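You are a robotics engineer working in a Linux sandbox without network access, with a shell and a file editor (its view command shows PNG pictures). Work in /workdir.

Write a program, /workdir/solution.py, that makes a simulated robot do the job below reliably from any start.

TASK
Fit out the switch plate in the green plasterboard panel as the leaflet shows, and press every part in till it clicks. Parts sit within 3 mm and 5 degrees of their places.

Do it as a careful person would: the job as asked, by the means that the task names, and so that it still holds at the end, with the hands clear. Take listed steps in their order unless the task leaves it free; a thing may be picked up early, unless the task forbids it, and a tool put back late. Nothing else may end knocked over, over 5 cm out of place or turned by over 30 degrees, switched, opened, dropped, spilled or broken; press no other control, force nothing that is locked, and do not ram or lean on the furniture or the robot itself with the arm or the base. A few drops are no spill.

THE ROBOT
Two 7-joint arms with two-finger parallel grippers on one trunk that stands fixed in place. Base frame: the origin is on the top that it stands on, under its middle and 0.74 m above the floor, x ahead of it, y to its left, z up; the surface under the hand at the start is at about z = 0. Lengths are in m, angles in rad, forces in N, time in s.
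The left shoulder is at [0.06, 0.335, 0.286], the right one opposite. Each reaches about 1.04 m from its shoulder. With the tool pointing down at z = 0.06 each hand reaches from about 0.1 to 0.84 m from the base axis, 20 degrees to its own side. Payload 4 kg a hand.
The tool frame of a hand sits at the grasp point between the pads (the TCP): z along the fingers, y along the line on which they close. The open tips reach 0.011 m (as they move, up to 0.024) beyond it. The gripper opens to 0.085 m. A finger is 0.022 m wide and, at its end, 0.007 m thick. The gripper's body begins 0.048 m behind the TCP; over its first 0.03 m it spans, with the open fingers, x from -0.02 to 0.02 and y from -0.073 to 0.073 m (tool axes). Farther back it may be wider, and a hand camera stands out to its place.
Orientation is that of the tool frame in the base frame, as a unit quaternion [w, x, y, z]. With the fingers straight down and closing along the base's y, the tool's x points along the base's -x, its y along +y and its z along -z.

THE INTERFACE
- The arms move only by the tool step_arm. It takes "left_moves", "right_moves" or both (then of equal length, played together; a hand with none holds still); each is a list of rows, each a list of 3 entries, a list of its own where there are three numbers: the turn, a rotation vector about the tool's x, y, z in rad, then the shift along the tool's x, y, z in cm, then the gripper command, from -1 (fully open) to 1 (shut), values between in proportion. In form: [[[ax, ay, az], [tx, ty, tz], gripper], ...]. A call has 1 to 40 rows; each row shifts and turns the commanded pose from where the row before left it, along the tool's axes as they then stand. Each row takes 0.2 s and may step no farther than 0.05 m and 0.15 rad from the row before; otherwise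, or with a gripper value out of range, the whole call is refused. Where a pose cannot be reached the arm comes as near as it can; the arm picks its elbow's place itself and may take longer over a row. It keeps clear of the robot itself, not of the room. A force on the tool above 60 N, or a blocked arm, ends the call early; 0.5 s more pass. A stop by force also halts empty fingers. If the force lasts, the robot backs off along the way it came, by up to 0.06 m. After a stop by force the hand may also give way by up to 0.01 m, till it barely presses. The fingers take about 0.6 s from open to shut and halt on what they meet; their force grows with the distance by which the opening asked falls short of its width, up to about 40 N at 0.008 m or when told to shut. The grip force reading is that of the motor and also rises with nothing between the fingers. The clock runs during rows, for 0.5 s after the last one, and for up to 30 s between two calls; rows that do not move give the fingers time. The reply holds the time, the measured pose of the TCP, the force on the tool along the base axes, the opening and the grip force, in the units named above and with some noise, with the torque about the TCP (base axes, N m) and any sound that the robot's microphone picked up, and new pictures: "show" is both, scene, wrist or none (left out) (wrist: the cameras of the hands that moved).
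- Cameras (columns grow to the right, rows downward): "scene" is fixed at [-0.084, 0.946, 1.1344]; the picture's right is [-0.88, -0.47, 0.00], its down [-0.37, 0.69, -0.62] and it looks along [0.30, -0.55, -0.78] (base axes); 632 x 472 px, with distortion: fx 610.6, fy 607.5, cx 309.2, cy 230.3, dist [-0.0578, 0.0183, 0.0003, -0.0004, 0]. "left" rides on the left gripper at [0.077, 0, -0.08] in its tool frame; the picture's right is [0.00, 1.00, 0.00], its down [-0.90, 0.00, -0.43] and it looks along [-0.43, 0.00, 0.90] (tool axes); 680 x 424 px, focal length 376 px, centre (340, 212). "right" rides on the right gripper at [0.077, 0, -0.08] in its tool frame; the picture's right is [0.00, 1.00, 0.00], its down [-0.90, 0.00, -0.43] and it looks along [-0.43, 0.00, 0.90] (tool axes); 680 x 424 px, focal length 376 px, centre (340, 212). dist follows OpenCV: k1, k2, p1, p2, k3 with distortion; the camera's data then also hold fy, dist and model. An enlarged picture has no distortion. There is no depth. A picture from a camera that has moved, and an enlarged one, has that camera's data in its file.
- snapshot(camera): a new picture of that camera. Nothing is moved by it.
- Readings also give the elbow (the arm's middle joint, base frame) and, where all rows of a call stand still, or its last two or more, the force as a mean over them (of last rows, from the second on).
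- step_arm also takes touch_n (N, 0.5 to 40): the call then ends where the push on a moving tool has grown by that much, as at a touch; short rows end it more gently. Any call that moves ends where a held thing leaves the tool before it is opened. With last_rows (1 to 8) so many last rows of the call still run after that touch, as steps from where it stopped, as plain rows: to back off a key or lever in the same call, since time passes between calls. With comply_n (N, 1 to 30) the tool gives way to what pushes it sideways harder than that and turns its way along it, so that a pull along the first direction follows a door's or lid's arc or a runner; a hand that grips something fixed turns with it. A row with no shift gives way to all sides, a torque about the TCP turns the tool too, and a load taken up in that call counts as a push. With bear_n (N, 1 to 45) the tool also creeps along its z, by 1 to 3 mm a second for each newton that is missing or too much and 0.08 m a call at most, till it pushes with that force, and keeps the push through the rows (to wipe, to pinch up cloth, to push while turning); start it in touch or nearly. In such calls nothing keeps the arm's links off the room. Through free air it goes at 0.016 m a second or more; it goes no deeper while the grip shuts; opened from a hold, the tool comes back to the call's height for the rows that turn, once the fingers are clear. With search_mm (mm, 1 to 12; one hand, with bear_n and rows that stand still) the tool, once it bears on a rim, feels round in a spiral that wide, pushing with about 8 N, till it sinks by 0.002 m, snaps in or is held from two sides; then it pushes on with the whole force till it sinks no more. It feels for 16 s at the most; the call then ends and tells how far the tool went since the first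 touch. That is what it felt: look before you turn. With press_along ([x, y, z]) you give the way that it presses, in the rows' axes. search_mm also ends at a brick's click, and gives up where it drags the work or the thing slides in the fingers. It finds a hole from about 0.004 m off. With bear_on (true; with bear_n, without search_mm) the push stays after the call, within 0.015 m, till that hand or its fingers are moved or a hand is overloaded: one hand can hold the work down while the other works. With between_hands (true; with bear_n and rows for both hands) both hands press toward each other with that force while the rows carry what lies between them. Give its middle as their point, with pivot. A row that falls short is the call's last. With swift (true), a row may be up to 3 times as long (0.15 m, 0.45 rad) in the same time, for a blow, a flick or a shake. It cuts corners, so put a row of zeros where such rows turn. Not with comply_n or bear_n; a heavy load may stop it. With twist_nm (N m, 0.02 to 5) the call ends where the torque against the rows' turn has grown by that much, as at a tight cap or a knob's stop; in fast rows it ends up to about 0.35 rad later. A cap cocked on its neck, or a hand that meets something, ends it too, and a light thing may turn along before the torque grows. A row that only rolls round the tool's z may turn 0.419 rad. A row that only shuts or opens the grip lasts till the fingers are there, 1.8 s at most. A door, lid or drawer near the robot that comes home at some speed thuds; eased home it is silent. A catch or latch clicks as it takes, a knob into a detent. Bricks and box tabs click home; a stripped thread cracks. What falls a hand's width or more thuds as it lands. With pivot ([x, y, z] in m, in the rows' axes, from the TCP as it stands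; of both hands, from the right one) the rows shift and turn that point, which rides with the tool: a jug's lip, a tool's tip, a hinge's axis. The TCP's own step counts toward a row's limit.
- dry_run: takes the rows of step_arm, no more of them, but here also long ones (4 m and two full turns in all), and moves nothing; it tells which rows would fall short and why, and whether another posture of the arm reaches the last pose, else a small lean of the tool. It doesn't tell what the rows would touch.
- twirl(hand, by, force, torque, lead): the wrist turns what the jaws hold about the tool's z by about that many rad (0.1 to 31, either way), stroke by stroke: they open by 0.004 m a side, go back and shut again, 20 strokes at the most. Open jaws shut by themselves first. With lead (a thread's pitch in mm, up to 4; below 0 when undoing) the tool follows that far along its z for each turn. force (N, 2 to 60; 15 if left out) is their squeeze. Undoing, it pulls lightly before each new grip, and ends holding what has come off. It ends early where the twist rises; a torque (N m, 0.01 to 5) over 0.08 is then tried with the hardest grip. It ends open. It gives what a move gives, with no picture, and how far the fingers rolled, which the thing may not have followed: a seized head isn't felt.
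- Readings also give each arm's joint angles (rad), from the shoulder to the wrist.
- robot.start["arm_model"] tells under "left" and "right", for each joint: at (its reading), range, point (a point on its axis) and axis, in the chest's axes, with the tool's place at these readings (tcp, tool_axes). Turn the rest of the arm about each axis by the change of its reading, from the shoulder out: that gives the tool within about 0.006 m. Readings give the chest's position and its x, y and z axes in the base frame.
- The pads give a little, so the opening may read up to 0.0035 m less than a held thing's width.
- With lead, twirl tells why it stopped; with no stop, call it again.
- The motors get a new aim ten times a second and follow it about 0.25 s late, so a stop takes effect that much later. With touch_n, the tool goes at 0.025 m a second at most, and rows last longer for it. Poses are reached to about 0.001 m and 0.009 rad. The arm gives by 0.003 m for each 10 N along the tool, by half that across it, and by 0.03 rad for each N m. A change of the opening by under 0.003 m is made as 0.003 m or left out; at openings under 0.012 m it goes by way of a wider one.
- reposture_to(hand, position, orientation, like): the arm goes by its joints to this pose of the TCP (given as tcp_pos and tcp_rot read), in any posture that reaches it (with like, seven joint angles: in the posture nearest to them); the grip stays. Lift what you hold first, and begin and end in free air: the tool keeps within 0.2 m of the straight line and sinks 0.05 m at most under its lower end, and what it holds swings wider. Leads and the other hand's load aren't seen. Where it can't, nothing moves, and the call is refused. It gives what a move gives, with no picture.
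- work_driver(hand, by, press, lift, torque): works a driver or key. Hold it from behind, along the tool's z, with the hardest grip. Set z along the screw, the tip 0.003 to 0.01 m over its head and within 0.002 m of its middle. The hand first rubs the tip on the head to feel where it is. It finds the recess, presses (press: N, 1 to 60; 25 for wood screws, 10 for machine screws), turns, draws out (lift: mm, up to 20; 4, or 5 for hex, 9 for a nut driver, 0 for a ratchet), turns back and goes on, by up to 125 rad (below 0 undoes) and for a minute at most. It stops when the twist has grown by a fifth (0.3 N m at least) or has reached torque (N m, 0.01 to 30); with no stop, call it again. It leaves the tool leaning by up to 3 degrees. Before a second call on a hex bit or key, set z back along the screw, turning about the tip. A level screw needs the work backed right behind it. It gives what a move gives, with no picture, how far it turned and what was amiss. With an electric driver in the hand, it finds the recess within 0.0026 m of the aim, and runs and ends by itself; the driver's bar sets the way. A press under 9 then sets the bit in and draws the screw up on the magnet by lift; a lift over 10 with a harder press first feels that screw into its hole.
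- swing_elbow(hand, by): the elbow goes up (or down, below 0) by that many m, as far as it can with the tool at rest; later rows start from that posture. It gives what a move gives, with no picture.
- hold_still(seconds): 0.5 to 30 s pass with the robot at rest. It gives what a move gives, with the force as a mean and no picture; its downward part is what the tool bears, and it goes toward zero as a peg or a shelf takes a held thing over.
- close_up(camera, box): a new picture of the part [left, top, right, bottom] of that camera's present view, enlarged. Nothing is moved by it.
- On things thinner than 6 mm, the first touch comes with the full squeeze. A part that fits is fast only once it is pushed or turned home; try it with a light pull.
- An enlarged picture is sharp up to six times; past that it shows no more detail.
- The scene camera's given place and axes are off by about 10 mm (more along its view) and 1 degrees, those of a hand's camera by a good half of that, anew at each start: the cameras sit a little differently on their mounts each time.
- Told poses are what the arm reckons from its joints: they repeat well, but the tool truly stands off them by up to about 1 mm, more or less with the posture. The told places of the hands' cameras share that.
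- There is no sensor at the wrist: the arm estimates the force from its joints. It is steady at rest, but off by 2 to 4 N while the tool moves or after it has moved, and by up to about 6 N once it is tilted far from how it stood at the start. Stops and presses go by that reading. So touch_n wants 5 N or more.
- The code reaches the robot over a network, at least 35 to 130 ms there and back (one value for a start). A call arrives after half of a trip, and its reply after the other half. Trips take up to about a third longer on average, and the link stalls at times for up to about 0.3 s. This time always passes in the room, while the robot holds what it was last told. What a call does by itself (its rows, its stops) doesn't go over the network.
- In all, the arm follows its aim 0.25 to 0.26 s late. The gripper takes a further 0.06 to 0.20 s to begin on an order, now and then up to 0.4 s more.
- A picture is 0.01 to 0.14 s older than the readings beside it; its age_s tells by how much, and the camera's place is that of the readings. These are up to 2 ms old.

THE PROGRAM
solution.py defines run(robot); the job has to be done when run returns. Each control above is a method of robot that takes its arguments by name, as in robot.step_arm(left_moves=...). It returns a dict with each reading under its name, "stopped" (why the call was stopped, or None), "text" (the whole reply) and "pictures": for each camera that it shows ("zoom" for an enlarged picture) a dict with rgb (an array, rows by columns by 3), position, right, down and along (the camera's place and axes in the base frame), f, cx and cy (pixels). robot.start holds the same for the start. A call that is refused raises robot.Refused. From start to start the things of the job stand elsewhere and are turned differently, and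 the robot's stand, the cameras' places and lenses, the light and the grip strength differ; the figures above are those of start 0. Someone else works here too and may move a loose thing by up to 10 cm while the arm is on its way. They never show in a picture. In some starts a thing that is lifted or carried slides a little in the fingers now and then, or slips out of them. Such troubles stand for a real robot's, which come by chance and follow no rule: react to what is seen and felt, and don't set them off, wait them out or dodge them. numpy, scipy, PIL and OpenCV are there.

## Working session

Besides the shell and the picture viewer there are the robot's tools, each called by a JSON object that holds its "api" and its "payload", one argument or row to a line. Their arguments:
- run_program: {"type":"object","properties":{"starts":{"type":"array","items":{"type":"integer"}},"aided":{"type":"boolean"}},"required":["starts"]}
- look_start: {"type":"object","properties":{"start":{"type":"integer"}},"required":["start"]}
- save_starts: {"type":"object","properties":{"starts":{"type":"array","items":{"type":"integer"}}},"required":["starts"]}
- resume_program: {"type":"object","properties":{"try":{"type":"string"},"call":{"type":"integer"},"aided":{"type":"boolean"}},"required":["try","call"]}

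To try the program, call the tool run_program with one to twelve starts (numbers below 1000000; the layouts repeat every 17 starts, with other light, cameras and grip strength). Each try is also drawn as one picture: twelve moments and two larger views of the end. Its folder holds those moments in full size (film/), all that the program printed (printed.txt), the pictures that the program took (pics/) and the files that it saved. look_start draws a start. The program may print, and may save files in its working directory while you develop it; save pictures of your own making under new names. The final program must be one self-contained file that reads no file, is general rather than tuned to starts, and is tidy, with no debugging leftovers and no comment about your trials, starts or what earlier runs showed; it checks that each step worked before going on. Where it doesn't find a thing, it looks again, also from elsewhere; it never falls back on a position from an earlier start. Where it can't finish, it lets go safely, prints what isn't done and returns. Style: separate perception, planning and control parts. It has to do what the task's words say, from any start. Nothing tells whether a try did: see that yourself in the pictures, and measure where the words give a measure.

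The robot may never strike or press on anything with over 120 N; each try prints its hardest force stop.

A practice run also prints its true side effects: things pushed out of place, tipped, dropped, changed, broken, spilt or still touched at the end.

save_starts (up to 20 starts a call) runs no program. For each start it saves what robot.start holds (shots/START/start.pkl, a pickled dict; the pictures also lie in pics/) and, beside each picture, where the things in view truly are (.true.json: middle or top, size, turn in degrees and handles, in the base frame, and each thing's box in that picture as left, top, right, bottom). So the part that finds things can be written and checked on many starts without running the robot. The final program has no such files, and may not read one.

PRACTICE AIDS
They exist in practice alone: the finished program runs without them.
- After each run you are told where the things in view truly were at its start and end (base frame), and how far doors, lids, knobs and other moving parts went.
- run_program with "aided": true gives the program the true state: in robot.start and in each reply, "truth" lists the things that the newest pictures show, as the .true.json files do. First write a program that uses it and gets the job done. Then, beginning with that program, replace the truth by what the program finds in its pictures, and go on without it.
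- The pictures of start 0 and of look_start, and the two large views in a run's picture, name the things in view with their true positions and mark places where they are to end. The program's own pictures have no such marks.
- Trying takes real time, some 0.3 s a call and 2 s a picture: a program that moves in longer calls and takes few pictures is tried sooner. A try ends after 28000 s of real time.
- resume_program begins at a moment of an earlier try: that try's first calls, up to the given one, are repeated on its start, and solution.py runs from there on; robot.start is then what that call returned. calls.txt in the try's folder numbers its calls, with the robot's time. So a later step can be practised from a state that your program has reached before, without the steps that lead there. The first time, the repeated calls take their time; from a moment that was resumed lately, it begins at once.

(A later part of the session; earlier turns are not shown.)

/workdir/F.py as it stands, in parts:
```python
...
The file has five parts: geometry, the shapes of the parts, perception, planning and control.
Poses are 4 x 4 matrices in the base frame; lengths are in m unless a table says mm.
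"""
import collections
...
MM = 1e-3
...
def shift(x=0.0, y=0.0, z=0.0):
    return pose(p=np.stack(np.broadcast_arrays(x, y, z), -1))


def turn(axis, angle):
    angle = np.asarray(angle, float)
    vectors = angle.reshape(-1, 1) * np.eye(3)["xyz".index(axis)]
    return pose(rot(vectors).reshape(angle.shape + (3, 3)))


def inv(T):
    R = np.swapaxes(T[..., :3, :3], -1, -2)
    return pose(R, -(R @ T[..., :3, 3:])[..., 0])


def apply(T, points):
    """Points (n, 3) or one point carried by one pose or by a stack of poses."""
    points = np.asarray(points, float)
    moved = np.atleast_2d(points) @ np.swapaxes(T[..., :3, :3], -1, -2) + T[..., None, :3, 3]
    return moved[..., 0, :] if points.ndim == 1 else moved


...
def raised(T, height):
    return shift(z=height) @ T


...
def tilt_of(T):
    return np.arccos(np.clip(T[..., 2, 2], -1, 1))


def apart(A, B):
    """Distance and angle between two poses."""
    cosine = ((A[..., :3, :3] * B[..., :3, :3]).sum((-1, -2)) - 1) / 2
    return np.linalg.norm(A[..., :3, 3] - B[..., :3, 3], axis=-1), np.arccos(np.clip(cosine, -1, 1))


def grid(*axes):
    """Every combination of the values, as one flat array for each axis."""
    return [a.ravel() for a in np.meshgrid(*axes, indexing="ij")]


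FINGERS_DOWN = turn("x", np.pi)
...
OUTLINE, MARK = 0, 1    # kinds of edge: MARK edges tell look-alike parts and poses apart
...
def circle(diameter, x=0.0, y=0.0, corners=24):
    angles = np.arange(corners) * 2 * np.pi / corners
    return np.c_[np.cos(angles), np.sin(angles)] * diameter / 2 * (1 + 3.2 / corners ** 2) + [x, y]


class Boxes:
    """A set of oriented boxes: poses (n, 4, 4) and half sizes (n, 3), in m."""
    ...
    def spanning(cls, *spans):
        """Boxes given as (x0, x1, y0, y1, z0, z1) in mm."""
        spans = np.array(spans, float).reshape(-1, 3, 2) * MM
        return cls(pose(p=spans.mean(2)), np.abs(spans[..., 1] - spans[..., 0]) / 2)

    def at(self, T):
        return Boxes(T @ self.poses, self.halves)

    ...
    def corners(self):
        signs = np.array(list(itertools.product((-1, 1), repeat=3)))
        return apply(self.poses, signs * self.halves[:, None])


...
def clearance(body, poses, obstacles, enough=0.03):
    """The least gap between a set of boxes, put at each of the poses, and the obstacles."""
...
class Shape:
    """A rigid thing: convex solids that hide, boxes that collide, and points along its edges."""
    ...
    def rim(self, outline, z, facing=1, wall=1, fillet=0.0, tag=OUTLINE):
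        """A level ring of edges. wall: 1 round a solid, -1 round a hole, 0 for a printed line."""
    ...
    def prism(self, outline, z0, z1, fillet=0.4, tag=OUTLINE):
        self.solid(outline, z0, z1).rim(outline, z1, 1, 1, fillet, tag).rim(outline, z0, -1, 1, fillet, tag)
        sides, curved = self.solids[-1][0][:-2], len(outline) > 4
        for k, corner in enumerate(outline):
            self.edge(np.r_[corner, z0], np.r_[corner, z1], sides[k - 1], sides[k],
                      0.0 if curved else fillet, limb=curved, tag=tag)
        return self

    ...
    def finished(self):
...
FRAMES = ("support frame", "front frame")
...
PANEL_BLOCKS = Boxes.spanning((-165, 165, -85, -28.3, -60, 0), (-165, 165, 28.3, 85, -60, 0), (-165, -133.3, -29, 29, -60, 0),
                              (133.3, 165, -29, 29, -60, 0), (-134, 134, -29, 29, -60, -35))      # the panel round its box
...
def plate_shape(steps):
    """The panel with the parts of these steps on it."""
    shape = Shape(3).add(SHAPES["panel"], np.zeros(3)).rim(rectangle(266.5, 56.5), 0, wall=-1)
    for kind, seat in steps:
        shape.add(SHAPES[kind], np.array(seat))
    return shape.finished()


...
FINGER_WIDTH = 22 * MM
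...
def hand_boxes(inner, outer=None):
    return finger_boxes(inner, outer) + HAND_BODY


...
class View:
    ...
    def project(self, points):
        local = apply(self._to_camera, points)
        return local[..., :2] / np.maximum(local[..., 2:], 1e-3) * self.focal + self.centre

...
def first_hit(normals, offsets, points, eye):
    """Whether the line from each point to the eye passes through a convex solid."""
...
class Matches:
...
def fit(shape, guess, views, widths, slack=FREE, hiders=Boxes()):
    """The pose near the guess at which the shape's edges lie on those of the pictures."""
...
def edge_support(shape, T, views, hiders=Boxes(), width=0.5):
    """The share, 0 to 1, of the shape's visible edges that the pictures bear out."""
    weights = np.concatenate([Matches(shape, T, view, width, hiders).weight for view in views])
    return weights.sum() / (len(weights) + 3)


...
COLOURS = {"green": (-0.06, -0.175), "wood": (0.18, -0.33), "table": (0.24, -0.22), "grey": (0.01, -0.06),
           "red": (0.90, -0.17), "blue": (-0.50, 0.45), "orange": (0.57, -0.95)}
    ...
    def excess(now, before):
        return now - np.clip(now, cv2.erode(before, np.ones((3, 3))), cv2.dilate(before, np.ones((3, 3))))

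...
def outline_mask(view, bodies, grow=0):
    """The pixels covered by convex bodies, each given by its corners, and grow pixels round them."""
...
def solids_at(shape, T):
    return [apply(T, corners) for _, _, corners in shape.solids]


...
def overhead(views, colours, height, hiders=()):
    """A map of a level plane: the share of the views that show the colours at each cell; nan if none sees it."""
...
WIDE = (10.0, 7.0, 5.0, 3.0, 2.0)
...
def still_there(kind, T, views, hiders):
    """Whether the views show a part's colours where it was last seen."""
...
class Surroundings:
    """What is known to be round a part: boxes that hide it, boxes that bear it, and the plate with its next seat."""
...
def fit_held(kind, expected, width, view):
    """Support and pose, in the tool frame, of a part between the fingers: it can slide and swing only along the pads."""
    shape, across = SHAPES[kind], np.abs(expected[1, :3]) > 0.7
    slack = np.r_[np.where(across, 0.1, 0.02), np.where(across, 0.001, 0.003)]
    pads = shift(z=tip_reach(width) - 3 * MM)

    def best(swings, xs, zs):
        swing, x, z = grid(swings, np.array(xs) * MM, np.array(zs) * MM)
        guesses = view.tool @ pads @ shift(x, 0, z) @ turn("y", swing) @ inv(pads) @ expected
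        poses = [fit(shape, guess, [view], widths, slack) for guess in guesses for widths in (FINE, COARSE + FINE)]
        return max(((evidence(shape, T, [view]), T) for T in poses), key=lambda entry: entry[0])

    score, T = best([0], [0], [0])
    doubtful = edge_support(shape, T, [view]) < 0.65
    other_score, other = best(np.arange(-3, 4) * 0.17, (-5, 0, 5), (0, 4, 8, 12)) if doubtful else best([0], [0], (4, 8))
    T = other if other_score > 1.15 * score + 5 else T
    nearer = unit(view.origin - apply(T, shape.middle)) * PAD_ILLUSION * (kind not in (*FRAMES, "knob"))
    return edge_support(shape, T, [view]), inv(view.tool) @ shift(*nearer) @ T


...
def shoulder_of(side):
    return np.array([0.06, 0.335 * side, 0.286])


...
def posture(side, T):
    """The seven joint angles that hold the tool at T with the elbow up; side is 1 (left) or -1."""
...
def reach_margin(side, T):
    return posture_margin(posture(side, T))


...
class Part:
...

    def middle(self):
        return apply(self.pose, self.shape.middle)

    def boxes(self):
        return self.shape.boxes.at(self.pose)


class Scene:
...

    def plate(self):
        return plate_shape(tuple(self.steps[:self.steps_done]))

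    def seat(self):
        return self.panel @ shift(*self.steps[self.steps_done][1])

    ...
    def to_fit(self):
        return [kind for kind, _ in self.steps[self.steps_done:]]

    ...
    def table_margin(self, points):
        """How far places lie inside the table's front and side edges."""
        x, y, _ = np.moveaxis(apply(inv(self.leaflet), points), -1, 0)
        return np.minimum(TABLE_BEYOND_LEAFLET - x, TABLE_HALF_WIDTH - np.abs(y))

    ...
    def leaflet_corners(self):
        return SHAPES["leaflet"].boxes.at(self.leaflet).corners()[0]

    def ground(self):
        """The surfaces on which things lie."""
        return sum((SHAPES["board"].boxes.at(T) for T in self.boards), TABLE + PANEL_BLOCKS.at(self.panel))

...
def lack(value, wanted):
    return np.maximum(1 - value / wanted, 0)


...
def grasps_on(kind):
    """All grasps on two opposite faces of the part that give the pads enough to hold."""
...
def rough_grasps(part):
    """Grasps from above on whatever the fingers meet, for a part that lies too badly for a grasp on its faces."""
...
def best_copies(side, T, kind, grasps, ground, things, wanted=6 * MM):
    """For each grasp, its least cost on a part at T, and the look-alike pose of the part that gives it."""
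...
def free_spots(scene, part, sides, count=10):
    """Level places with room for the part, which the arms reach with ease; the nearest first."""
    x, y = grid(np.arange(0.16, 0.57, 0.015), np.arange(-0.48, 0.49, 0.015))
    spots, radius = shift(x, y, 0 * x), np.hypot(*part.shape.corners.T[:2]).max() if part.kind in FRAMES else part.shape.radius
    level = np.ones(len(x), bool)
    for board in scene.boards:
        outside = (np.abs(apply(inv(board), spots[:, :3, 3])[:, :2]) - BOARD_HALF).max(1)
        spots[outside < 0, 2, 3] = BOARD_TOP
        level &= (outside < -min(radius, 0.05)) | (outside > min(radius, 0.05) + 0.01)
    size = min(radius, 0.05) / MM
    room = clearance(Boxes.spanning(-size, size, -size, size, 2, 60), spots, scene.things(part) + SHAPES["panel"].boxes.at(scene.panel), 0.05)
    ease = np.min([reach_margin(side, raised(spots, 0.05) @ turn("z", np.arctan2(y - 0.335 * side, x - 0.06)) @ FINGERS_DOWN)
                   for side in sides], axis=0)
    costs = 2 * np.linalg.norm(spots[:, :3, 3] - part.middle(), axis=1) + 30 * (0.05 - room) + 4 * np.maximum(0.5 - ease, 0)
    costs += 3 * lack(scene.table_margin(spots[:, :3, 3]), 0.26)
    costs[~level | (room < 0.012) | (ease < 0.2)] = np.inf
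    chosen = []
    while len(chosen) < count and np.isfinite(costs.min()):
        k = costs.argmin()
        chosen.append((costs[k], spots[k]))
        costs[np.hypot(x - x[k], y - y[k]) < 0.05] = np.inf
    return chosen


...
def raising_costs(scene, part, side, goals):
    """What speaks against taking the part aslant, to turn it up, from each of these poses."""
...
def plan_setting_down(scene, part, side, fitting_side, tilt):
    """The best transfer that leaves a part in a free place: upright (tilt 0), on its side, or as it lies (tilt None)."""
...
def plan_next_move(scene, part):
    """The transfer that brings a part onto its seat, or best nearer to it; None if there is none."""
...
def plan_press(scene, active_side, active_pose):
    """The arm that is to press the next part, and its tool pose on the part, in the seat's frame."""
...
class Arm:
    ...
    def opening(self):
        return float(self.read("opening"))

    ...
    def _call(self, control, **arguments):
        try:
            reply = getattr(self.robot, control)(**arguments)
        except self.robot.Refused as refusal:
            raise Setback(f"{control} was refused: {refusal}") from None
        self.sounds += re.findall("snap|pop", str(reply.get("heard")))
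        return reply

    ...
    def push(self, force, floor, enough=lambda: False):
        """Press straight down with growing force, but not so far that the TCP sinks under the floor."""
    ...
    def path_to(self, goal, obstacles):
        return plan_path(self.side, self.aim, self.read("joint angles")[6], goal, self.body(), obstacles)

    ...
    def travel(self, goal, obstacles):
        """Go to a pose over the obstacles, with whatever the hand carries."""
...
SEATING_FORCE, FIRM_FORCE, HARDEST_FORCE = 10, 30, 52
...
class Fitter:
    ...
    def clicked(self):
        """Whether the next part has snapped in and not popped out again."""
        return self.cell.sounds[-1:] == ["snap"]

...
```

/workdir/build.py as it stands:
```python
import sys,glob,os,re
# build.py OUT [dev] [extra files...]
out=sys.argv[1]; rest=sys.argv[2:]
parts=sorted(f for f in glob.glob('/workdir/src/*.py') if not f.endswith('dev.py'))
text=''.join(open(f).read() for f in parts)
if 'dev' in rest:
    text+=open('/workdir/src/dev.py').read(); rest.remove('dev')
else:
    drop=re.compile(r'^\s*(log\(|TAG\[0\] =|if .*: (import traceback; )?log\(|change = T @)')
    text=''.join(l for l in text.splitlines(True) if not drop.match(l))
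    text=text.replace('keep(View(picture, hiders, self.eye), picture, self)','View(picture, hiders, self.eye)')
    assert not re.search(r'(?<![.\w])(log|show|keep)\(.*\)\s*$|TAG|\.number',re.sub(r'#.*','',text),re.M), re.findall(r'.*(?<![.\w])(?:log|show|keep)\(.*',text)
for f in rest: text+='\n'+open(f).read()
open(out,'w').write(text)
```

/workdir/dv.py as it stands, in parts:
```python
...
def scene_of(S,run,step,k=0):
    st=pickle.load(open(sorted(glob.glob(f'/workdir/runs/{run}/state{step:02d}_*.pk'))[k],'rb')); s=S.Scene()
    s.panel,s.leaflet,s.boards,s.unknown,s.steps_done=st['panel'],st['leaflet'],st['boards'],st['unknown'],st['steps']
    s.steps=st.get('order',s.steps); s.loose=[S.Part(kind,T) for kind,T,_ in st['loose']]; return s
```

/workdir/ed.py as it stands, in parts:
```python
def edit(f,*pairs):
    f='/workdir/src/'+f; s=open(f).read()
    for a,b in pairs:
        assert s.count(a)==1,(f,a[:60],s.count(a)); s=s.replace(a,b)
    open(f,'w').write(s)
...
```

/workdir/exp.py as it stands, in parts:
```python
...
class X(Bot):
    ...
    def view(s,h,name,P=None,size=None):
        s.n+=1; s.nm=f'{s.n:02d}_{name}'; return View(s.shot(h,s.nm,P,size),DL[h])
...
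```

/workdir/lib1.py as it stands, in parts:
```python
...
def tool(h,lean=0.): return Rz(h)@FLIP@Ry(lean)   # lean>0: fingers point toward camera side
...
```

```bash
cd /workdir && sed -n 175,226p src/b_shapes.py; cat src/d1_kinematics.py; python3 -c "import black" ; python3 -c "import yapf"; python3 -c "import autopep8"; python3 -c "import pyflakes"
```

```text
    for x in WINDOWS:
        shape.rim(rectangle(window, window, x), 0, wall=-1)
    for sign in (-1, 1) if depth > thickness else ():
        shape.solid(rectangle(264, 27 - window / 2, 0, sign * (27 + window / 2) / 2), -depth, -thickness)
    return shape.finished()


def module_body(width):
    """The part of a module below its flange; z = 0 is the underside of the flange."""
    shape = Shape().prism(rectangle(width - 3.4, 40), -25, 0, 0.8)
    for z in (-8.0, -17.0):
        shape.end_marks(circle(4.7, 0, z, 10), 20.2)
    return shape


def module_shape(width):
    return module_body(width).prism(rectangle(width, 44.6), 0, 7, 0.3).prism(rectangle(width - 6, 38.6), 7, 11, 0.7)


def cover_shape(width, height=9.0):
    shape = Shape().prism(rectangle(width, 44.6), 0, height)
    return shape.rim(rectangle(width - 5, 39.6), 0, -1, -1, tag=MARK)


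def socket_shape():
    shape = module_body(44.6).prism(rectangle(44.6, 44.6), 0, 16).rim(circle(38.4, corners=40), 16, wall=-1)
    shape.well = (19.2 * MM, 16 * MM)
    for x in (-9.5, 9.5):
        shape.rim(circle(5.3, x, corners=10), 1, wall=0, tag=MARK)
    return shape.finished()


SHAPES = {
    "panel": panel_shape(),
    "board": board_shape(),
    "leaflet": leaflet_shape(),
    "support frame": frame_shape(286, 60, 5, 45.4, 11),
    "front frame": frame_shape(296, 80, 13, 46.4, 13),
    "socket": socket_shape(),
    "switch": module_shape(22).rim(rectangle(8, 18), 11, wall=0).finished(),
    "aerial module": module_shape(22).prism(circle(9.6), 11, 17.5, 0).finished(),
    "data module": module_shape(22).prism(rectangle(13.4, 16), 11, 16, 0.2).finished(),
    "dimmer": module_shape(44.6).prism(circle(6, corners=12), 11, 25, 0.5).finished(),
    "rocker": cover_shape(22, 8.5).solid(rectangle(20.2, 43), 8.5, 9.7).rim(rectangle(20.2, 43), 9.7).finished(),
    "round-hole cover": cover_shape(22).rim(circle(10.8), 9, wall=-1, tag=MARK).finished(),
    "square-hole cover": cover_shape(22).rim(rectangle(14.5, 17.2), 9, wall=-1, tag=MARK).finished(),
    "dimmer cover": cover_shape(44.6).rim(circle(8, corners=16), 9, wall=-1).finished(),
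    "knob": Shape().prism(circle(30.2, corners=48), 0, 15.3, 0.7).rim(circle(6.5, corners=12), 0, -1, -1, tag=MARK).finished(),
    "dust stopper": Shape().prism(circle(36.8, corners=48), 0, 11, 0).prism(circle(15.8), 11, 27, 2.2).finished(),
}

FRAMES = ("support frame", "front frame")


# ======================================================================================
# Planning: reach, room and paths
# ======================================================================================

UPPER_ARM, FOREARM, WRIST_TO_TCP = 0.4208, 0.3145, 0.3095
ELBOW_RANGE, BEND_RANGE, ROLL_LIMIT = (0.3, 2.53), (0.15, 2.04), 3.05


def shoulder_of(side):
    return np.array([0.06, 0.335 * side, 0.286])


def angle_about(axis, a, b):
    return np.arctan2(dot(np.cross(a, b), axis), dot(a, b))


def posture(side, T):
    """The seven joint angles that hold the tool at T with the elbow up; side is 1 (left) or -1."""
    tool = T[..., :3, 2]
    reach = T[..., :3, 3] - WRIST_TO_TCP * tool - shoulder_of(side)
    span = np.clip(np.linalg.norm(reach, axis=-1, keepdims=True), 0.11, UPPER_ARM + FOREARM - 1e-4)
    ahead = unit(reach)
    along = (UPPER_ARM ** 2 - FOREARM ** 2 + span ** 2) / (2 * span)
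    elbow = along * ahead + np.sqrt(UPPER_ARM ** 2 - along ** 2) * unit(UP - ahead[..., 2:] * ahead)
    upper, fore = unit(elbow), unit(span * ahead - elbow)
    hinge, wrist_hinge = unit(np.cross(upper, fore)), unit(np.cross(fore, tool))
    azimuth = np.arctan2(reach[..., 1], reach[..., 0])
    return np.stack([
        -side * azimuth, np.arctan2(dot(upper, np.cross(hinge, UP)), upper[..., 2]), 0 * azimuth,
        np.arccos(np.clip(dot(upper, fore), -1, 1)), side * angle_about(fore, hinge, wrist_hinge),
        np.arccos(np.clip(dot(fore, tool), -1, 1)), side * angle_about(tool, wrist_hinge, -T[..., :3, 1])], -1)


def tool_at(side, joints):
    """The tool poses for postures with the elbow up."""
    swing, pitch, _, elbow, twist, bend, roll = joints.T
    T = shift(*shoulder_of(side)) @ turn("z", -side * swing) @ turn("y", pitch) @ shift(z=UPPER_ARM)
    T = T @ turn("y", elbow) @ shift(z=FOREARM) @ turn("z", side * twist) @ turn("y", bend)
    return T @ shift(z=WRIST_TO_TCP) @ turn("z", side * roll + np.pi)


def posture_margin(joints):
    """How far, roughly in rad, a posture keeps from the joint limits and from a stretched wrist."""
    swing, _, _, elbow, twist, bend, roll = np.moveaxis(joints, -1, 0)
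    return np.min([2.0 - np.abs(swing), 2.5 * (ELBOW_RANGE[1] - elbow), elbow - ELBOW_RANGE[0], 2.3 - np.abs(twist),
                   bend - BEND_RANGE[0], BEND_RANGE[1] - bend, ROLL_LIMIT - np.abs(roll)], axis=0)


def reach_margin(side, T):
    return posture_margin(posture(side, T))


def swing_and_heading(T):
    """The tool's lean from straight down, as a level rotation vector, and its heading."""
    axis = np.cross(-UP, T[:3, 2])
    swing = unit(axis) * np.arctan2(np.linalg.norm(axis), -T[2, 2])
    return swing, yaw_of(pose(rot(-swing)) @ T)


def line_path(A, B, step=0.04, angle=0.13, laps=0):
    """Poses from A (left out) to B along a straight line; laps adds whole turns about the vertical."""
    (swing_a, heading_a), (swing_b, heading_b) = swing_and_heading(A), swing_and_heading(B)
    turned = wrap(heading_b - heading_a) + 2 * np.pi * laps
    count = max(1, int(np.ceil(max(np.linalg.norm(B[:3, 3] - A[:3, 3]) / step,
                                   np.hypot(turned, 1.4 * np.linalg.norm(swing_b - swing_a)) / angle))))
    s = np.arange(1, count + 1) / count
    path = pose(rot(swing_a + s[:, None] * (swing_b - swing_a))) @ turn("z", heading_a + s * turned) @ FINGERS_DOWN
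    path[:, :3, 3] = A[:3, 3] + s[:, None] * (B[:3, 3] - A[:3, 3])
    return path


def round_shoulder(side, path, least=0.262):
    """The path, pushed outward wherever the wrist would come too near the shoulder."""
    path = path.copy()
    reach = path[:, :3, 3] - WRIST_TO_TCP * path[:, :3, 2] - shoulder_of(side)
    wanted = np.sqrt(np.maximum(least ** 2 - reach[:, 2] ** 2, 0.2 ** 2))
    push = np.maximum(wanted - np.linalg.norm(reach[:, :2], axis=1), 0)
    push[-1] = 0
    path[:, :2, 3] += unit(reach[:, :2]) * push[:, None]
    return path


def refined(start, path):
    """The path with poses put in between, so that every step fits into one row."""
    return np.concatenate([line_path(A, B, 0.045, 0.14) for A, B in zip([start, *path[:-1]], path)])


def path_margin(side, path, roll):
    """The least reach margin along a path that begins with the last joint at roll."""
    joints = posture(side, path)
    joints[:, 6] = np.unwrap(np.r_[roll, joints[:, 6]])[1:]
    return posture_margin(joints).min()


def straight_ways(side, A, B, roll):
    """The straight paths from A to B, one for each way that the wrist can turn."""
    return (round_shoulder(side, line_path(A, B, laps=laps)) for laps in (0, -1, 1))


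def curved_ways(side, A, B, roll):
    """Paths from A to B by the joints: directly, and by way of places farther from the shoulder."""
    for outward in (0.0, 0.08, 0.16):
        far_a, far_b = (shift(*outward * unit(T[:2, 3] - shoulder_of(side)[:2])) @ T for T in (A, B))
        first, last = posture(side, np.array([far_a, far_b]))
        first[6] = roll + wrap(first[6] - roll)
        joints = np.linspace(first, last, 2 + int(np.abs(last - first).sum() / 0.15))
        yield np.concatenate([line_path(A, far_a), tool_at(side, joints[1:]), line_path(far_b, B)])


def plan_path(side, start, roll, goal, body, obstacles, gap=0.015):
    """A path up, across and down, as low as the obstacles let it be; None if there is none."""
    ends = np.array([start, goal])
    least_margin = min(0.08, reach_margin(side, ends).min() - 0.03)
    least_gap = min(gap, clearance(body, ends, obstacles).min() - 1.5 * MM)
    options = itertools.product((straight_ways, curved_ways), np.arange(ends[:, 2, 3].min(), 0.40, 0.02))
    for ways, height in sorted(options, key=lambda option: option[1] + 0.05 * (option[0] is curved_ways)):
        A, B = (raised(T, max(height - T[2, 3], 0)) for T in ends)
        for across in ways(side, A, B, roll):
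            path = np.concatenate([line_path(start, A), across, line_path(B, goal)])
            if (path_margin(side, path, roll) >= least_margin
                    and clearance(body, across, obstacles).min() >= (gap if ways is straight_ways else max(least_gap, gap / 2))
                    and clearance(body, path, obstacles).min() >= least_gap):
                moves = np.add(*apart(path, np.concatenate([[start], path[:-1]]))) > 1e-5
                moves[-1] = True
                return refined(start, path[moves])
    return None


def aimed(T, point, distance):
    """The tool poses, shifted so that the camera looks at the point from that distance."""
    cameras = T @ CAMERA_MOUNT
    return pose(p=point - distance * cameras[..., :3, 2] - cameras[..., :3, 3]) @ T


def plan_views(arm, point, distance, obstacles, seen_from=(), slant=0.0):
    """Tool poses whose camera sees the point, slanted from above, and not as in seen_from; the best first."""
    heading, lean, roll = grid(np.arange(24) * np.pi / 12, np.arange(-0.3, 0.95, 0.15), (-0.5, -0.25, 0, 0.25, 0.5))
    poses = aimed(turn("z", heading) @ FINGERS_DOWN @ turn("y", lean) @ turn("x", roll), point, distance)
    sight = (poses @ CAMERA_MOUNT)[:, :3, 2]
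    joints, current = posture(arm.side, poses), posture(arm.side, arm.aim)
    margin = posture_margin(joints)
    cost = (3 * np.abs(np.arccos(-sight[:, 2]) - slant) + 0.3 * np.abs(joints - current)[:, 3:].sum(1)
            + 0.5 * np.abs(roll) + 3 * np.maximum(0.4 - margin, 0))
    for earlier in seen_from:
        cost += 8 * np.maximum(0.65 - np.arccos(np.clip(sight @ unit(point - earlier), -1, 1)), 0)
    order = np.argsort(cost)
    order = order[margin[order] > 0.12][:300]
    return poses[order[clearance(arm.body(), poses[order], obstacles) > 0.025]]Traceback (most recent call last):
  File "<string>", line 1, in <module>
    import black
ModuleNotFoundError: No module named 'black'
Traceback (most recent call last):
  File "<string>", line 1, in <module>
    import yapf
ModuleNotFoundError: No module named 'yapf'
Traceback (most recent call last):
  File "<string>", line 1, in <module>
    import autopep8
ModuleNotFoundError: No module named 'autopep8'
Traceback (most recent call last):
  File "<string>", line 1, in <module>
    import pyflakes
ModuleNotFoundError: No module named 'pyflakes'
```

```bash
cd /workdir && for f in src/[a-g]*.py; do awk -v f=$(basename $f) 'length($0)>120 && $0 !~ /log\(/ || (length($0)>120 && $0 ~ /np\.log\(/) {print f":"NR":"length($0)": "$0}' $f; done; cat ed.py
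```

```text
b_shapes.py:126:126:         self.solids += [(normals, offsets + normals @ offset, corners + offset) for normals, offsets, corners in other.solids]
b_shapes.py:222:127:     "knob": Shape().prism(circle(30.2, corners=48), 0, 15.3, 0.7).rim(circle(6.5, corners=12), 0, -1, -1, tag=MARK).finished(),
b_shapes.py:242:126: PANEL_BLOCKS = Boxes.spanning((-165, 165, -85, -28.3, -60, 0), (-165, 165, 28.3, 85, -60, 0), (-165, -133.3, -29, 29, -60, 0),
b_shapes.py:243:123:                               (133.3, 165, -29, 29, -60, 0), (-134, 134, -29, 29, -60, -35))      # the panel round its box
c1_edges.py:21:122:     """What has been learnt about one hand camera: its mount as the robot tells it, the error of that, its colour cast."""
c1_edges.py:105:124:             index = index[in_well[index] | ~first_hit(normals, offsets, shape.points[index] + 0.2 * MM * ridge[index], eye)]
c1_edges.py:125:128:         offsets = np.arange(2 - reach, reach - 1) + peak * 0.5 * (before - after) / np.minimum(before - 2 * here + after, -1e-6)
c2_colours.py:25:124:     score = sum(counts[tuple(np.int32((casts + COLOURS[name]) / step + bins / 2).T)] for name in ("green", "wood", "table"))
c2_colours.py:36:127:         view.labels = np.uint8(np.argmin([np.float32(np.square(tint - colour).sum(2)) for colour in COLOURS.values()], axis=0))
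c2_colours.py:49:123:     """The view, with those pixels marked that differ from an earlier view of the panel or have these colours beside it."""
c2_colours.py:51:144:     warp = cv2.getPerspectiveTransform(np.float32(earlier.project(apply(panel_then, corners))), np.float32(view.project(apply(panel, corners))))
c2_colours.py:61:135:     tint = np.linalg.norm(excess(*(cv2.GaussianBlur(image - image.mean(2, keepdims=True), (0, 0), 1) for image in (new, old))), axis=2)
c3_search.py:26:123:     """The pose of the panel's top, or None. A camera that is not yet calibrated may see it too high, too low or aslant."""
c3_search.py:58:141:     rough = [fit(shape, T @ turn("x", roll), outlines, WIDE + (2.0, 2.0), (0.1, 0.1, 0.1, 0.02, 0.02, 0.01)) for T in flat for roll in rolls]
c3_search.py:89:122:         covered = outline_mask(view, solids_at(SHAPES[kind], T)) & ~outline_mask(view, [*view.fingers.corners(), *hiders])
c3_search.py:214:121:     """Support and pose, in the tool frame, of a part between the fingers: it can slide and swing only along the pads."""
c3_search.py:227:121:     other_score, other = best(np.arange(-3, 4) * 0.17, (-5, 0, 5), (0, 4, 8, 12)) if doubtful else best([0], [0], (4, 8))
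d1_kinematics.py:123:127:                     and clearance(body, across, obstacles).min() >= (gap if ways is straight_ways else max(least_gap, gap / 2))
d2_grasps.py:62:127:         sides = [np.sign(x - seat[0]) for _, seat in self.steps[:self.steps_done] if abs(seat[0] - x) < 0.025 and seat[2] == z]
d2_grasps.py:87:129:         new.readings = {other: entry for other, entry in readings.items() if entry[0] > 0.7 * readings[kind][0] or other == kind}
d2_grasps.py:89:143:         table = np.array([[1000 + part.readings[k][0] if k in part.readings else 2000.0 * (k == part.kind) for k in wanted] for part in parts])
d2_grasps.py:127:128:         fitted = sum((SHAPES[kind].boxes.at(self.panel @ shift(*seat)) for kind, seat in self.steps[:self.steps_done]), Boxes())
d2_grasps.py:137:126:         return Surroundings(parts + PANEL_BLOCKS.at(self.panel), parts + self.ground(), self.plate(), self.panel, self.seat())
d2_grasps.py:179:126:         tips = turn("z", (1 - across) * np.pi / 2) @ FINGERS_DOWN @ turn("y", angle) @ shift(side, 0, depth) @ turn("z", flip)
d2_grasps.py:181:123:         face[:, 1 - across], face[:, 2] = grid(np.linspace(-1, 1, 11) * min(along, 4 * MM if shape.round else 1) * 10 / 11,
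d2_grasps.py:184:136:         covered = np.clip((FINGER_WIDTH / 2 - np.abs(on_pad[..., 0])) / (2 * MM) + 0.5, 0, 1) * np.clip(0.5 - on_pad[..., 2] / MM, 0, 1)
d2_grasps.py:287:125:     costs, goals = best_copies(side, raised(scene.seat(), short), kind, grasps, scene.ground(), parts_off.things(), 2.5 * MM)
d2_grasps.py:308:127:     spots, radius = shift(x, y, 0 * x), np.hypot(*part.shape.corners.T[:2]).max() if part.kind in FRAMES else part.shape.radius
d2_grasps.py:315:142:     room = clearance(Boxes.spanning(-size, size, -size, size, 2, 60), spots, scene.things(part) + SHAPES["panel"].boxes.at(scene.panel), 0.05)
d2_grasps.py:316:125:     ease = np.min([reach_margin(side, raised(spots, 0.05) @ turn("z", np.arctan2(y - 0.335 * side, x - 0.06)) @ FINGERS_DOWN)
d2_grasps.py:318:124:     costs = 2 * np.linalg.norm(spots[:, :3, 3] - part.middle(), axis=1) + 30 * (0.05 - room) + 4 * np.maximum(0.5 - ease, 0)
d2_grasps.py:342:134:     costs[near] += 3 * lack(clearance(hand_boxes(0.06), tools[near], scene.things(part) + PANEL_BLOCKS.at(scene.panel), 0.015), 0.015)
d2_grasps.py:347:121:     """The best transfer that leaves a part in a free place: upright (tilt 0), on its side, or as it lies (tilt None)."""
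d2_grasps.py:349:127:     grasps, spots = rough_grasps(part) if tilt is None else grasps_on(part.kind), free_spots(scene, part, {side, fitting_side})
d2_grasps.py:357:124:     goal_costs = np.repeat(spot_costs, 24) + (raising_costs(scene, part, fitting_side, goals) if tilt_of(rest) > 0.7 else 0)
d2_grasps.py:370:131:     transfer = Transfer(total.min(), side, sources[which[k]], grasps[which[k]], goals[goal[k]], "free" if tilt is None else "turn")
d2_grasps.py:388:134:     ways = [(0.0, 0.7 + 3 * part.times_moved * upright), *[(np.pi / 2, raising), (-np.pi / 2, raising)] * (not upright), (None, 14.0)]
d2_grasps.py:391:121:         if all(cost > least + 1 for cost, _ in options) and (plan := plan_setting_down(scene, part, side, fitter, tilt)):
d2_grasps.py:409:126:     costs = np.array([np.maximum(0.2 - reach_margin(side, raised(tools, 0.035)), 0.2 - reach_margin(side, tools)).clip(0) * 20
dev.py:6:173:     print(*[np.round(x, 4).tolist() if isinstance(x, np.ndarray) else round(float(x), 4) if isinstance(x, (float, np.floating)) else x for x in a], file=open('log.txt','a'))
dev.py:10:148:     d.update(aim=arm.aim, hand=arm.name, opening=arm.opening(), mount=arm.eye.mount, mount_error=arm.eye.mount_error, cast=arm.eye.cast, tag=TAG[0],
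dev.py:11:129:              reading={k: v for k, v in arm.reply.items() if k not in ('pictures', 'text', 'arm_model', 'truth')}, truth=TRUTH[0],
dev.py:25:165:                 for u, w in zip(m.pixels, m.weight): cv2.circle(im, tuple(int(x) for x in u * 16), 16, (0, 255, 0) if w > 0.3 else (255, 0, 255), -1, cv2.LINE_AA, 4)
dev.py:42:181:     return dict(call=CALLS[0], eyes={k: (a.eye.mount_error, a.eye.cast, a.eye.calibrated, a.width) for k, a in cell.arms.items()}, panel=s.panel, leaflet=s.leaflet, boards=s.boards,
dev.py:43:152:                 loose=[(p.kind, p.pose, p.times_moved) for p in s.loose], unknown=s.unknown, steps=s.steps_done, order=s.steps, active=cell.active.side)
dev.py:51:121:         for j, arm in cell.arms.items(): arm.eye.mount_error, arm.eye.cast, arm.eye.calibrated, arm.width = st['eyes'][j]
dev.py:52:132:         s.panel, s.leaflet, s.boards, s.unknown, s.steps_done = st['panel'], st['leaflet'], st['boards'], st['unknown'], st['steps']
e_control.py:50:123:         if self.held and ("left the tool" in str(self.reply["stopped"]) or self.opening() < self.held.grip_width - 5 * MM):
e_control.py:143:125:         self.reply = self._call("reposture_to", hand=self.name, position=T[:3, 3].tolist(), orientation=orientation.tolist(),
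f_looking.py:44:121:                 arm.travel(next((T for T in poses[:40:4] if arm.path_to(T, obstacles) is not None), poses[0]), obstacles)
f_looking.py:119:132:         scene.loose = [part for part in scene.loose if part.kind not in FRAMES and still_there(part.kind, part.pose, views, hiders)]
f_looking.py:161:134:             charts = {height: overhead(views, ("changed",), height, [scene.leaflet_corners()]) for height in (0.02, 0.04, 0.06, 0.08)}
g_job.py:169:138:             arm.push(FIRM_FORCE if self.clicked() else HARDEST_FORCE, tool[2, 3] - 3 * MM, lambda: len(sounds) > heard and self.clicked())
def edit(f,*pairs):
    f='/workdir/src/'+f; s=open(f).read()
    for a,b in pairs:
        assert s.count(a)==1,(f,a[:60],s.count(a)); s=s.replace(a,b)
    open(f,'w').write(s)
def cut(f,start,end,new=''):
    f='/workdir/src/'+f; s=open(f).read(); i=s.index(start); j=s.index(end,i) if end else len(s); old=s[i:j]; open(f,'w').write(s[:i]+new+s[j:]); return old
```

```bash
cd /workdir && cp -r src /tmp/src_before_wrap && python3 - <<'E'
from ed import *
edit('a_geometry.py',
('''Poses are 4 x 4 matrices in the base frame; lengths are in m unless a table says mm.
''','''Each thing is found by fitting the edges of its shape to pictures from the hand cameras. A part is then measured
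close up, turned upright on the table if need be, put on its seat, pressed till it clicks, and checked. Whatever
goes otherwise raises a Setback, after which the robot looks again and repeats the step.

Poses are 4 x 4 matrices in the base frame; lengths are in m unless a table says mm.
'''))
edit('b_shapes.py',
("""        self.solids += [(normals, offsets + normals @ offset, corners + offset) for normals, offsets, corners in other.solids]
""","""        for normals, offsets, corners in other.solids:
            self.solids.append((normals, offsets + normals @ offset, corners + offset))
"""),
("""    "knob": Shape().prism(circle(30.2, corners=48), 0, 15.3, 0.7).rim(circle(6.5, corners=12), 0, -1, -1, tag=MARK).finished(),
""","""    "knob": knob_shape(),
"""),
("""SHAPES = {
""","""def knob_shape():
    shape = Shape().prism(circle(30.2, corners=48), 0, 15.3, 0.7)
    return shape.rim(circle(6.5, corners=12), 0, -1, -1, tag=MARK).finished()


SHAPES = {
"""),
("""PANEL_BLOCKS = Boxes.spanning((-165, 165, -85, -28.3, -60, 0), (-165, 165, 28.3, 85, -60, 0), (-165, -133.3, -29, 29, -60, 0),
                              (133.3, 165, -29, 29, -60, 0), (-134, 134, -29, 29, -60, -35))      # the panel round its box
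""","""PANEL_BLOCKS = Boxes.spanning((-165, 165, -85, -28.3, -60, 0), (-165, 165, 28.3, 85, -60, 0),
                              (-165, -133.3, -29, 29, -60, 0), (133.3, 165, -29, 29, -60, 0),
                              (-134, 134, -29, 29, -60, -35))    # the panel round its box, and the box's floor
"""))
edit('c1_edges.py',
('''"""What has been learnt about one hand camera: its mount as the robot tells it, the error of that, its colour cast."""''',
 '''"""What has been learnt about one hand camera: its mount as told, the error of that, and its colour cast."""'''),
("""            index = index[in_well[index] | ~first_hit(normals, offsets, shape.points[index] + 0.2 * MM * ridge[index], eye)]
""","""            hidden = first_hit(normals, offsets, shape.points[index] + 0.2 * MM * ridge[index], eye)
            index = index[in_well[index] | ~hidden]
"""),
("""        offsets = np.arange(2 - reach, reach - 1) + peak * 0.5 * (before - after) / np.minimum(before - 2 * here + after, -1e-6)
""","""        curvature = np.minimum(before - 2 * here + after, -1e-6)
        offsets = np.arange(2 - reach, reach - 1) + peak * 0.5 * (before - after) / curvature
"""))
edit('c2_colours.py',
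("""    score = sum(counts[tuple(np.int32((casts + COLOURS[name]) / step + bins / 2).T)] for name in ("green", "wood", "table"))
""","""    score = sum(counts[tuple(np.int32((casts + COLOURS[name]) / step + bins / 2).T)]
                for name in ("green", "wood", "table"))
"""),
("""        view.labels = np.uint8(np.argmin([np.float32(np.square(tint - colour).sum(2)) for colour in COLOURS.values()], axis=0))
""","""        distances = [np.float32(np.square(tint - colour).sum(2)) for colour in COLOURS.values()]
        view.labels = np.uint8(np.argmin(distances, axis=0))
"""),
('''"""The view, with those pixels marked that differ from an earlier view of the panel or have these colours beside it."""''',
 '''"""The view, with marks where the panel differs from an earlier view, or these colours lie beside it."""'''),
("""    warp = cv2.getPerspectiveTransform(np.float32(earlier.project(apply(panel_then, corners))), np.float32(view.project(apply(panel, corners))))
""","""    warp = cv2.getPerspectiveTransform(np.float32(earlier.project(apply(panel_then, corners))),
                                       np.float32(view.project(apply(panel, corners))))
"""),
("""    tint = np.linalg.norm(excess(*(cv2.GaussianBlur(image - image.mean(2, keepdims=True), (0, 0), 1) for image in (new, old))), axis=2)
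""","""    tints = [cv2.GaussianBlur(image - image.mean(2, keepdims=True), (0, 0), 1) for image in (new, old)]
    tint = np.linalg.norm(excess(*tints), axis=2)
"""))
edit('c3_search.py',
('''"""The pose of the panel's top, or None. A camera that is not yet calibrated may see it too high, too low or aslant."""''',
 '''"""The pose of the panel's top, or None. An uncalibrated camera may see it too high, too low or aslant."""'''),
("""    rough = [fit(shape, T @ turn("x", roll), outlines, WIDE + (2.0, 2.0), (0.1, 0.1, 0.1, 0.02, 0.02, 0.01)) for T in flat for roll in rolls]
""","""    slack = (0.1, 0.1, 0.1, 0.02, 0.02, 0.01)
    rough = [fit(shape, T @ turn("x", roll), outlines, WIDE + (2.0, 2.0), slack) for T in flat for roll in rolls]
"""),
("""        covered = outline_mask(view, solids_at(SHAPES[kind], T)) & ~outline_mask(view, [*view.fingers.corners(), *hiders])
""","""        hidden = outline_mask(view, [*view.fingers.corners(), *hiders])
        covered = outline_mask(view, solids_at(SHAPES[kind], T)) & ~hidden
"""),
('''"""Support and pose, in the tool frame, of a part between the fingers: it can slide and swing only along the pads."""''',
 '''"""Support and pose, in the tool frame, of a held part: it can slide and swing only along the pads."""'''),
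("""    doubtful = edge_support(shape, T, [view]) < 0.65
    other_score, other = best(np.arange(-3, 4) * 0.17, (-5, 0, 5), (0, 4, 8, 12)) if doubtful else best([0], [0], (4, 8))
""","""    if edge_support(shape, T, [view]) < 0.65:
        other_score, other = best(np.arange(-3, 4) * 0.17, (-5, 0, 5), (0, 4, 8, 12))
    else:
        other_score, other = best([0], [0], (4, 8))
"""))
edit('d1_kinematics.py',
("""        for across in ways(side, A, B, roll):
""","""        gap_across = gap if ways is straight_ways else max(least_gap, gap / 2)
        for across in ways(side, A, B, roll):
"""),
(""">= (gap if ways is straight_ways else max(least_gap, gap / 2))
""",""">= gap_across
"""))
edit('d2_grasps.py',
("""        sides = [np.sign(x - seat[0]) for _, seat in self.steps[:self.steps_done] if abs(seat[0] - x) < 0.025 and seat[2] == z]
""","""        sides = [np.sign(x - seat[0]) for _, seat in self.fitted() if abs(seat[0] - x) < 0.025 and seat[2] == z]
"""),
("""    def plate(self):
        return plate_shape(tuple(self.steps[:self.steps_done]))
""","""    def fitted(self):
        return tuple(self.steps[:self.steps_done])

    def plate(self):
        return plate_shape(self.fitted())
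"""),
("""        new.readings = {other: entry for other, entry in readings.items() if entry[0] > 0.7 * readings[kind][0] or other == kind}
""","""        new.readings = {other: entry for other, entry in readings.items() if entry[0] > 0.7 * readings[kind][0]}
"""),
("""        table = np.array([[1000 + part.readings[k][0] if k in part.readings else 2000.0 * (k == part.kind) for k in wanted] for part in parts])
""","""        table = np.array([[part.likeness(kind) for kind in wanted] for part in parts])
"""),
("""    def middle(self):
        return apply(self.pose, self.shape.middle)
""",'''    def likeness(self, kind):
        """How strongly the part is taken to be of a kind; 0 rules that out."""
        return 1000 + self.readings[kind][0] if kind in self.readings else 2000.0 * (kind == self.kind)

    def middle(self):
        return apply(self.pose, self.shape.middle)
'''),
("""for kind, seat in self.steps[:self.steps_done]), Boxes())""","""for kind, seat in self.fitted()), Boxes())"""),
("""        return Surroundings(parts + PANEL_BLOCKS.at(self.panel), parts + self.ground(), self.plate(), self.panel, self.seat())
""","""        hiders, solid = parts + PANEL_BLOCKS.at(self.panel), parts + self.ground()
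        return Surroundings(hiders, solid, self.plate(), self.panel, self.seat())
"""),
("""        tips = turn("z", (1 - across) * np.pi / 2) @ FINGERS_DOWN @ turn("y", angle) @ shift(side, 0, depth) @ turn("z", flip)
        face = np.zeros((121, 3))
        face[:, 1 - across], face[:, 2] = grid(np.linspace(-1, 1, 11) * min(along, 4 * MM if shape.round else 1) * 10 / 11,
                                               np.linspace(-1, 1, 11) * half[2] * 10 / 11)
        on_pad = apply(inv(tips), face)
        covered = np.clip((FINGER_WIDTH / 2 - np.abs(on_pad[..., 0])) / (2 * MM) + 0.5, 0, 1) * np.clip(0.5 - on_pad[..., 2] / MM, 0, 1)
""","""        from_above = turn("z", (1 - across) * np.pi / 2) @ FINGERS_DOWN
        tips = from_above @ turn("y", angle) @ shift(side, 0, depth) @ turn("z", flip)
        face, cells = np.zeros((121, 3)), np.linspace(-1, 1, 11) * 10 / 11
        face[:, 1 - across], face[:, 2] = grid(cells * (min(along, 4 * MM) if shape.round else along), cells * half[2])
        on_pad = apply(inv(tips), face)
        covered = (np.clip((FINGER_WIDTH / 2 - np.abs(on_pad[..., 0])) / (2 * MM) + 0.5, 0, 1)
                   * np.clip(0.5 - on_pad[..., 2] / MM, 0, 1))
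"""),
("""    costs, goals = best_copies(side, raised(scene.seat(), short), kind, grasps, scene.ground(), parts_off.things(), 2.5 * MM)
""","""    let_go_at = raised(scene.seat(), short)
    costs, goals = best_copies(side, let_go_at, kind, grasps, scene.ground(), parts_off.things(), 2.5 * MM)
"""),
("""    spots, radius = shift(x, y, 0 * x), np.hypot(*part.shape.corners.T[:2]).max() if part.kind in FRAMES else part.shape.radius
    level = np.ones(len(x), bool)
""","""    spots, level, radius = shift(x, y, 0 * x), np.ones(len(x), bool), min(part.shape.radius, 0.05)
"""),
("""        level &= (outside < -min(radius, 0.05)) | (outside > min(radius, 0.05) + 0.01)
    size = min(radius, 0.05) / MM
    room = clearance(Boxes.spanning(-size, size, -size, size, 2, 60), spots, scene.things(part) + SHAPES["panel"].boxes.at(scene.panel), 0.05)
    ease = np.min([reach_margin(side, raised(spots, 0.05) @ turn("z", np.arctan2(y - 0.335 * side, x - 0.06)) @ FINGERS_DOWN)
                   for side in sides], axis=0)
    costs = 2 * np.linalg.norm(spots[:, :3, 3] - part.middle(), axis=1) + 30 * (0.05 - room) + 4 * np.maximum(0.5 - ease, 0)
    costs += 3 * lack(scene.table_margin(spots[:, :3, 3]), 0.26)
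""","""        level &= (outside < -radius) | (outside > radius + 0.01)
    size, things = radius / MM, scene.things(part) + SHAPES["panel"].boxes.at(scene.panel)
    room = clearance(Boxes.spanning(-size, size, -size, size, 2, 60), spots, things, 0.05)
    ease = np.full(len(x), np.inf)
    for side in sides:
        outward = turn("z", np.arctan2(y - shoulder_of(side)[1], x - shoulder_of(side)[0]))
        ease = np.minimum(ease, reach_margin(side, raised(spots, 0.05) @ outward @ FINGERS_DOWN))
    costs = (2 * np.linalg.norm(spots[:, :3, 3] - part.middle(), axis=1) + 30 * (0.05 - room)
             + 4 * np.maximum(0.5 - ease, 0) + 3 * lack(scene.table_margin(spots[:, :3, 3]), 0.26))
"""),
("""    costs[near] += 3 * lack(clearance(hand_boxes(0.06), tools[near], scene.things(part) + PANEL_BLOCKS.at(scene.panel), 0.015), 0.015)
""","""    things = scene.things(part) + PANEL_BLOCKS.at(scene.panel)
    costs[near] += 3 * lack(clearance(hand_boxes(0.06), tools[near], things, 0.015), 0.015)
"""),
('''"""The best transfer that leaves a part in a free place: upright (tilt 0), on its side, or as it lies (tilt None)."""''',
 '''"""The best transfer that leaves a part in a free place: upright (tilt 0), on its side, or as it lies (None)."""'''),
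("""    grasps, spots = rough_grasps(part) if tilt is None else grasps_on(part.kind), free_spots(scene, part, {side, fitting_side})
""","""    spots = free_spots(scene, part, {side, fitting_side})
    grasps, purpose = (rough_grasps(part), "free") if tilt is None else (grasps_on(part.kind), "turn")
"""),
("""    goal_costs = np.repeat(spot_costs, 24) + (raising_costs(scene, part, fitting_side, goals) if tilt_of(rest) > 0.7 else 0)
""","""    goal_costs = np.repeat(spot_costs, 24)
    if tilt_of(rest) > 0.7:
        goal_costs += raising_costs(scene, part, fitting_side, goals)
"""),
("""goals[goal[k]], "free" if tilt is None else "turn")""","""goals[goal[k]], purpose)"""),
("""    ways = [(0.0, 0.7 + 3 * part.times_moved * upright), *[(np.pi / 2, raising), (-np.pi / 2, raising)] * (not upright), (None, 14.0)]
""","""    onto_side = [] if upright else [(np.pi / 2, raising), (-np.pi / 2, raising)]
    ways = [(0.0, 0.7 + 3 * part.times_moved * upright), *onto_side, (None, 14.0)]      # tilt, cost of what follows
"""),
("""        if all(cost > least + 1 for cost, _ in options) and (plan := plan_setting_down(scene, part, side, fitter, tilt)):
""","""        may_win = all(cost > least + 1 for cost, _ in options)
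        if may_win and (plan := plan_setting_down(scene, part, side, fitter, tilt)):
"""),
("""    costs = np.array([np.maximum(0.2 - reach_margin(side, raised(tools, 0.035)), 0.2 - reach_margin(side, tools)).clip(0) * 20
                      + (0.3 * apart(tools, active_pose)[1] if side == active_side else 1.5) for side in (1, -1)])
    arm, k = np.unravel_index(costs.argmin(), costs.shape)
    return (1, -1)[arm], contacts[k]
""","""    costs = {}
    for side in (1, -1):
        margin = np.minimum(reach_margin(side, raised(tools, 0.035)), reach_margin(side, tools))
        costs[side] = 4 * lack(margin, 0.2) + (0.3 * apart(tools, active_pose)[1] if side == active_side else 1.5)
    side = min(costs, key=lambda side: costs[side].min())
    return side, contacts[costs[side].argmin()]
"""))
edit('e_control.py',
("""        if self.held and ("left the tool" in str(self.reply["stopped"]) or self.opening() < self.held.grip_width - 5 * MM):
""","""        told_lost = "left the tool" in str(self.reply["stopped"])
        if self.held and (told_lost or self.opening() < self.held.grip_width - 5 * MM):
"""),
("""        self.reply = self._call("reposture_to", hand=self.name, position=T[:3, 3].tolist(), orientation=orientation.tolist(),
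                                like=posture(self.side, T).tolist())
""","""        self.reply = self._call("reposture_to", hand=self.name, position=T[:3, 3].tolist(),
                                orientation=orientation.tolist(), like=posture(self.side, T).tolist())
"""))
edit('f_looking.py',
("""                arm.travel(next((T for T in poses[:40:4] if arm.path_to(T, obstacles) is not None), poses[0]), obstacles)
""","""                with_path = (T for T in poses[:40:4] if arm.path_to(T, obstacles) is not None)
                arm.travel(next(with_path, poses[0]), obstacles)
"""),
("""        scene.loose = [part for part in scene.loose if part.kind not in FRAMES and still_there(part.kind, part.pose, views, hiders)]
""","""        scene.loose = [part for part in scene.loose
                       if part.kind not in FRAMES and still_there(part.kind, part.pose, views, hiders)]
"""),
("""            charts = {height: overhead(views, ("changed",), height, [scene.leaflet_corners()]) for height in (0.02, 0.04, 0.06, 0.08)}
""","""            hiders = [scene.leaflet_corners()]
            charts = {height: overhead(views, ("changed",), height, hiders) for height in (0.02, 0.04, 0.06, 0.08)}
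"""))
edit('g_job.py',
("""            arm.push(FIRM_FORCE if self.clicked() else HARDEST_FORCE, tool[2, 3] - 3 * MM, lambda: len(sounds) > heard and self.clicked())
""","""            force = FIRM_FORCE if self.clicked() else HARDEST_FORCE
            arm.push(force, tool[2, 3] - 3 * MM, enough=lambda: len(sounds) > heard and self.clicked())
"""))
E
python3 build.py F.py && python3 lint.py F.py | grep -v "unused local"; awk 'length($0)>120' F.py | wc -l; grep -n "steps\[:self.steps_done\]" F.py
export OMP_NUM_THREADS=1 OPENBLAS_NUM_THREADS=1
python3 build.py S.py dev; cat /tmp/src_before_wrap/[a-g]*.py /tmp/src_before_wrap/dev.py > /tmp/S_old.py
cat > /tmp/t31.py <<'E'
import sys; sys.path[:0]=['/workdir','/tmp']
import S, S_old, numpy as np
from dv import *
for k in S.SHAPES:
    a,b=S.SHAPES[k],S_old.SHAPES[k]; assert np.allclose(a.points,b.points)
for k in S.SMALL_PARTS+S.FRAMES:
    a,b=S.grasps_on(k),S_old.grasps_on(k); assert a.costs.shape==b.costs.shape and np.allclose(a.costs,b.costs),(k,a.costs.shape,b.costs.shape)
bad=0
for run in ('023_start143','023_start135'):
  for step in range(1,15):
    out=[]
    for M in (S,S_old):
        s=scene_of(M,run,step); kind=s.to_fit()[0]
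        if not s.parts(kind): out.append(None); continue
        p=M.plan_next_move(s,s.parts(kind)[0]); q=M.plan_press(s,1,M.shift(.3,0,.2)@M.FINGERS_DOWN)
        out.append(np.r_[p.cost,p.side,p.goal.ravel(),p.grasp.poses.ravel(),q[0],q[1].ravel()])
    if out[0] is not None and not np.allclose(*out): bad+=1; print(run,step,out[0][:2],out[1][:2])
print('differences',bad)
E
python3 /tmp/t31.py
```

```text
unused globals ['run']
unused methods/attrs []
unknown attrs ['DIRECTIONS', 'PLAY', 'STEP', 'HALF']
long lines 0
0
1180:        return tuple(self.steps[:self.steps_done])Traceback (most recent call last):
  File "/tmp/t31.py", line 2, in <module>
    import S, S_old, numpy as np
  File "/tmp/S_old.py", line 1562, in <module>
    _fn = Fitter.fit_next
          ^^^^^^
NameError: name 'Fitter' is not defined. Did you mean: 'filter'?
```

```bash
cd /workdir && export OMP_NUM_THREADS=1 OPENBLAS_NUM_THREADS=1; cat $(ls /tmp/src_before_wrap/*.py | grep -v dev.py) /tmp/src_before_wrap/dev.py > /tmp/S_old.py; time python3 /tmp/t31.py
```

```text
differences 0
real	1m25.126s
user	1m18.589s
sys	0m6.499s
```

```bash
cd /workdir && python3 build.py solution.py && cp -r src /tmp/src_024 && cp solution.py /tmp/solution_024.py && python3 -c "import solution" && grep -nE "open\(|pickle|truth|start [0-9]|trial|TODO|debug" solution.py
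```

```text
1248:    def in_the_open(self, points):
1860:        taken = ~scene.in_the_open(cell_points(np.argwhere(np.ones(MAP_SIZE)), 0.0)).reshape(MAP_SIZE)
1899:            if score > 0.38 and scene.in_the_open(T[:3, 3]):
```

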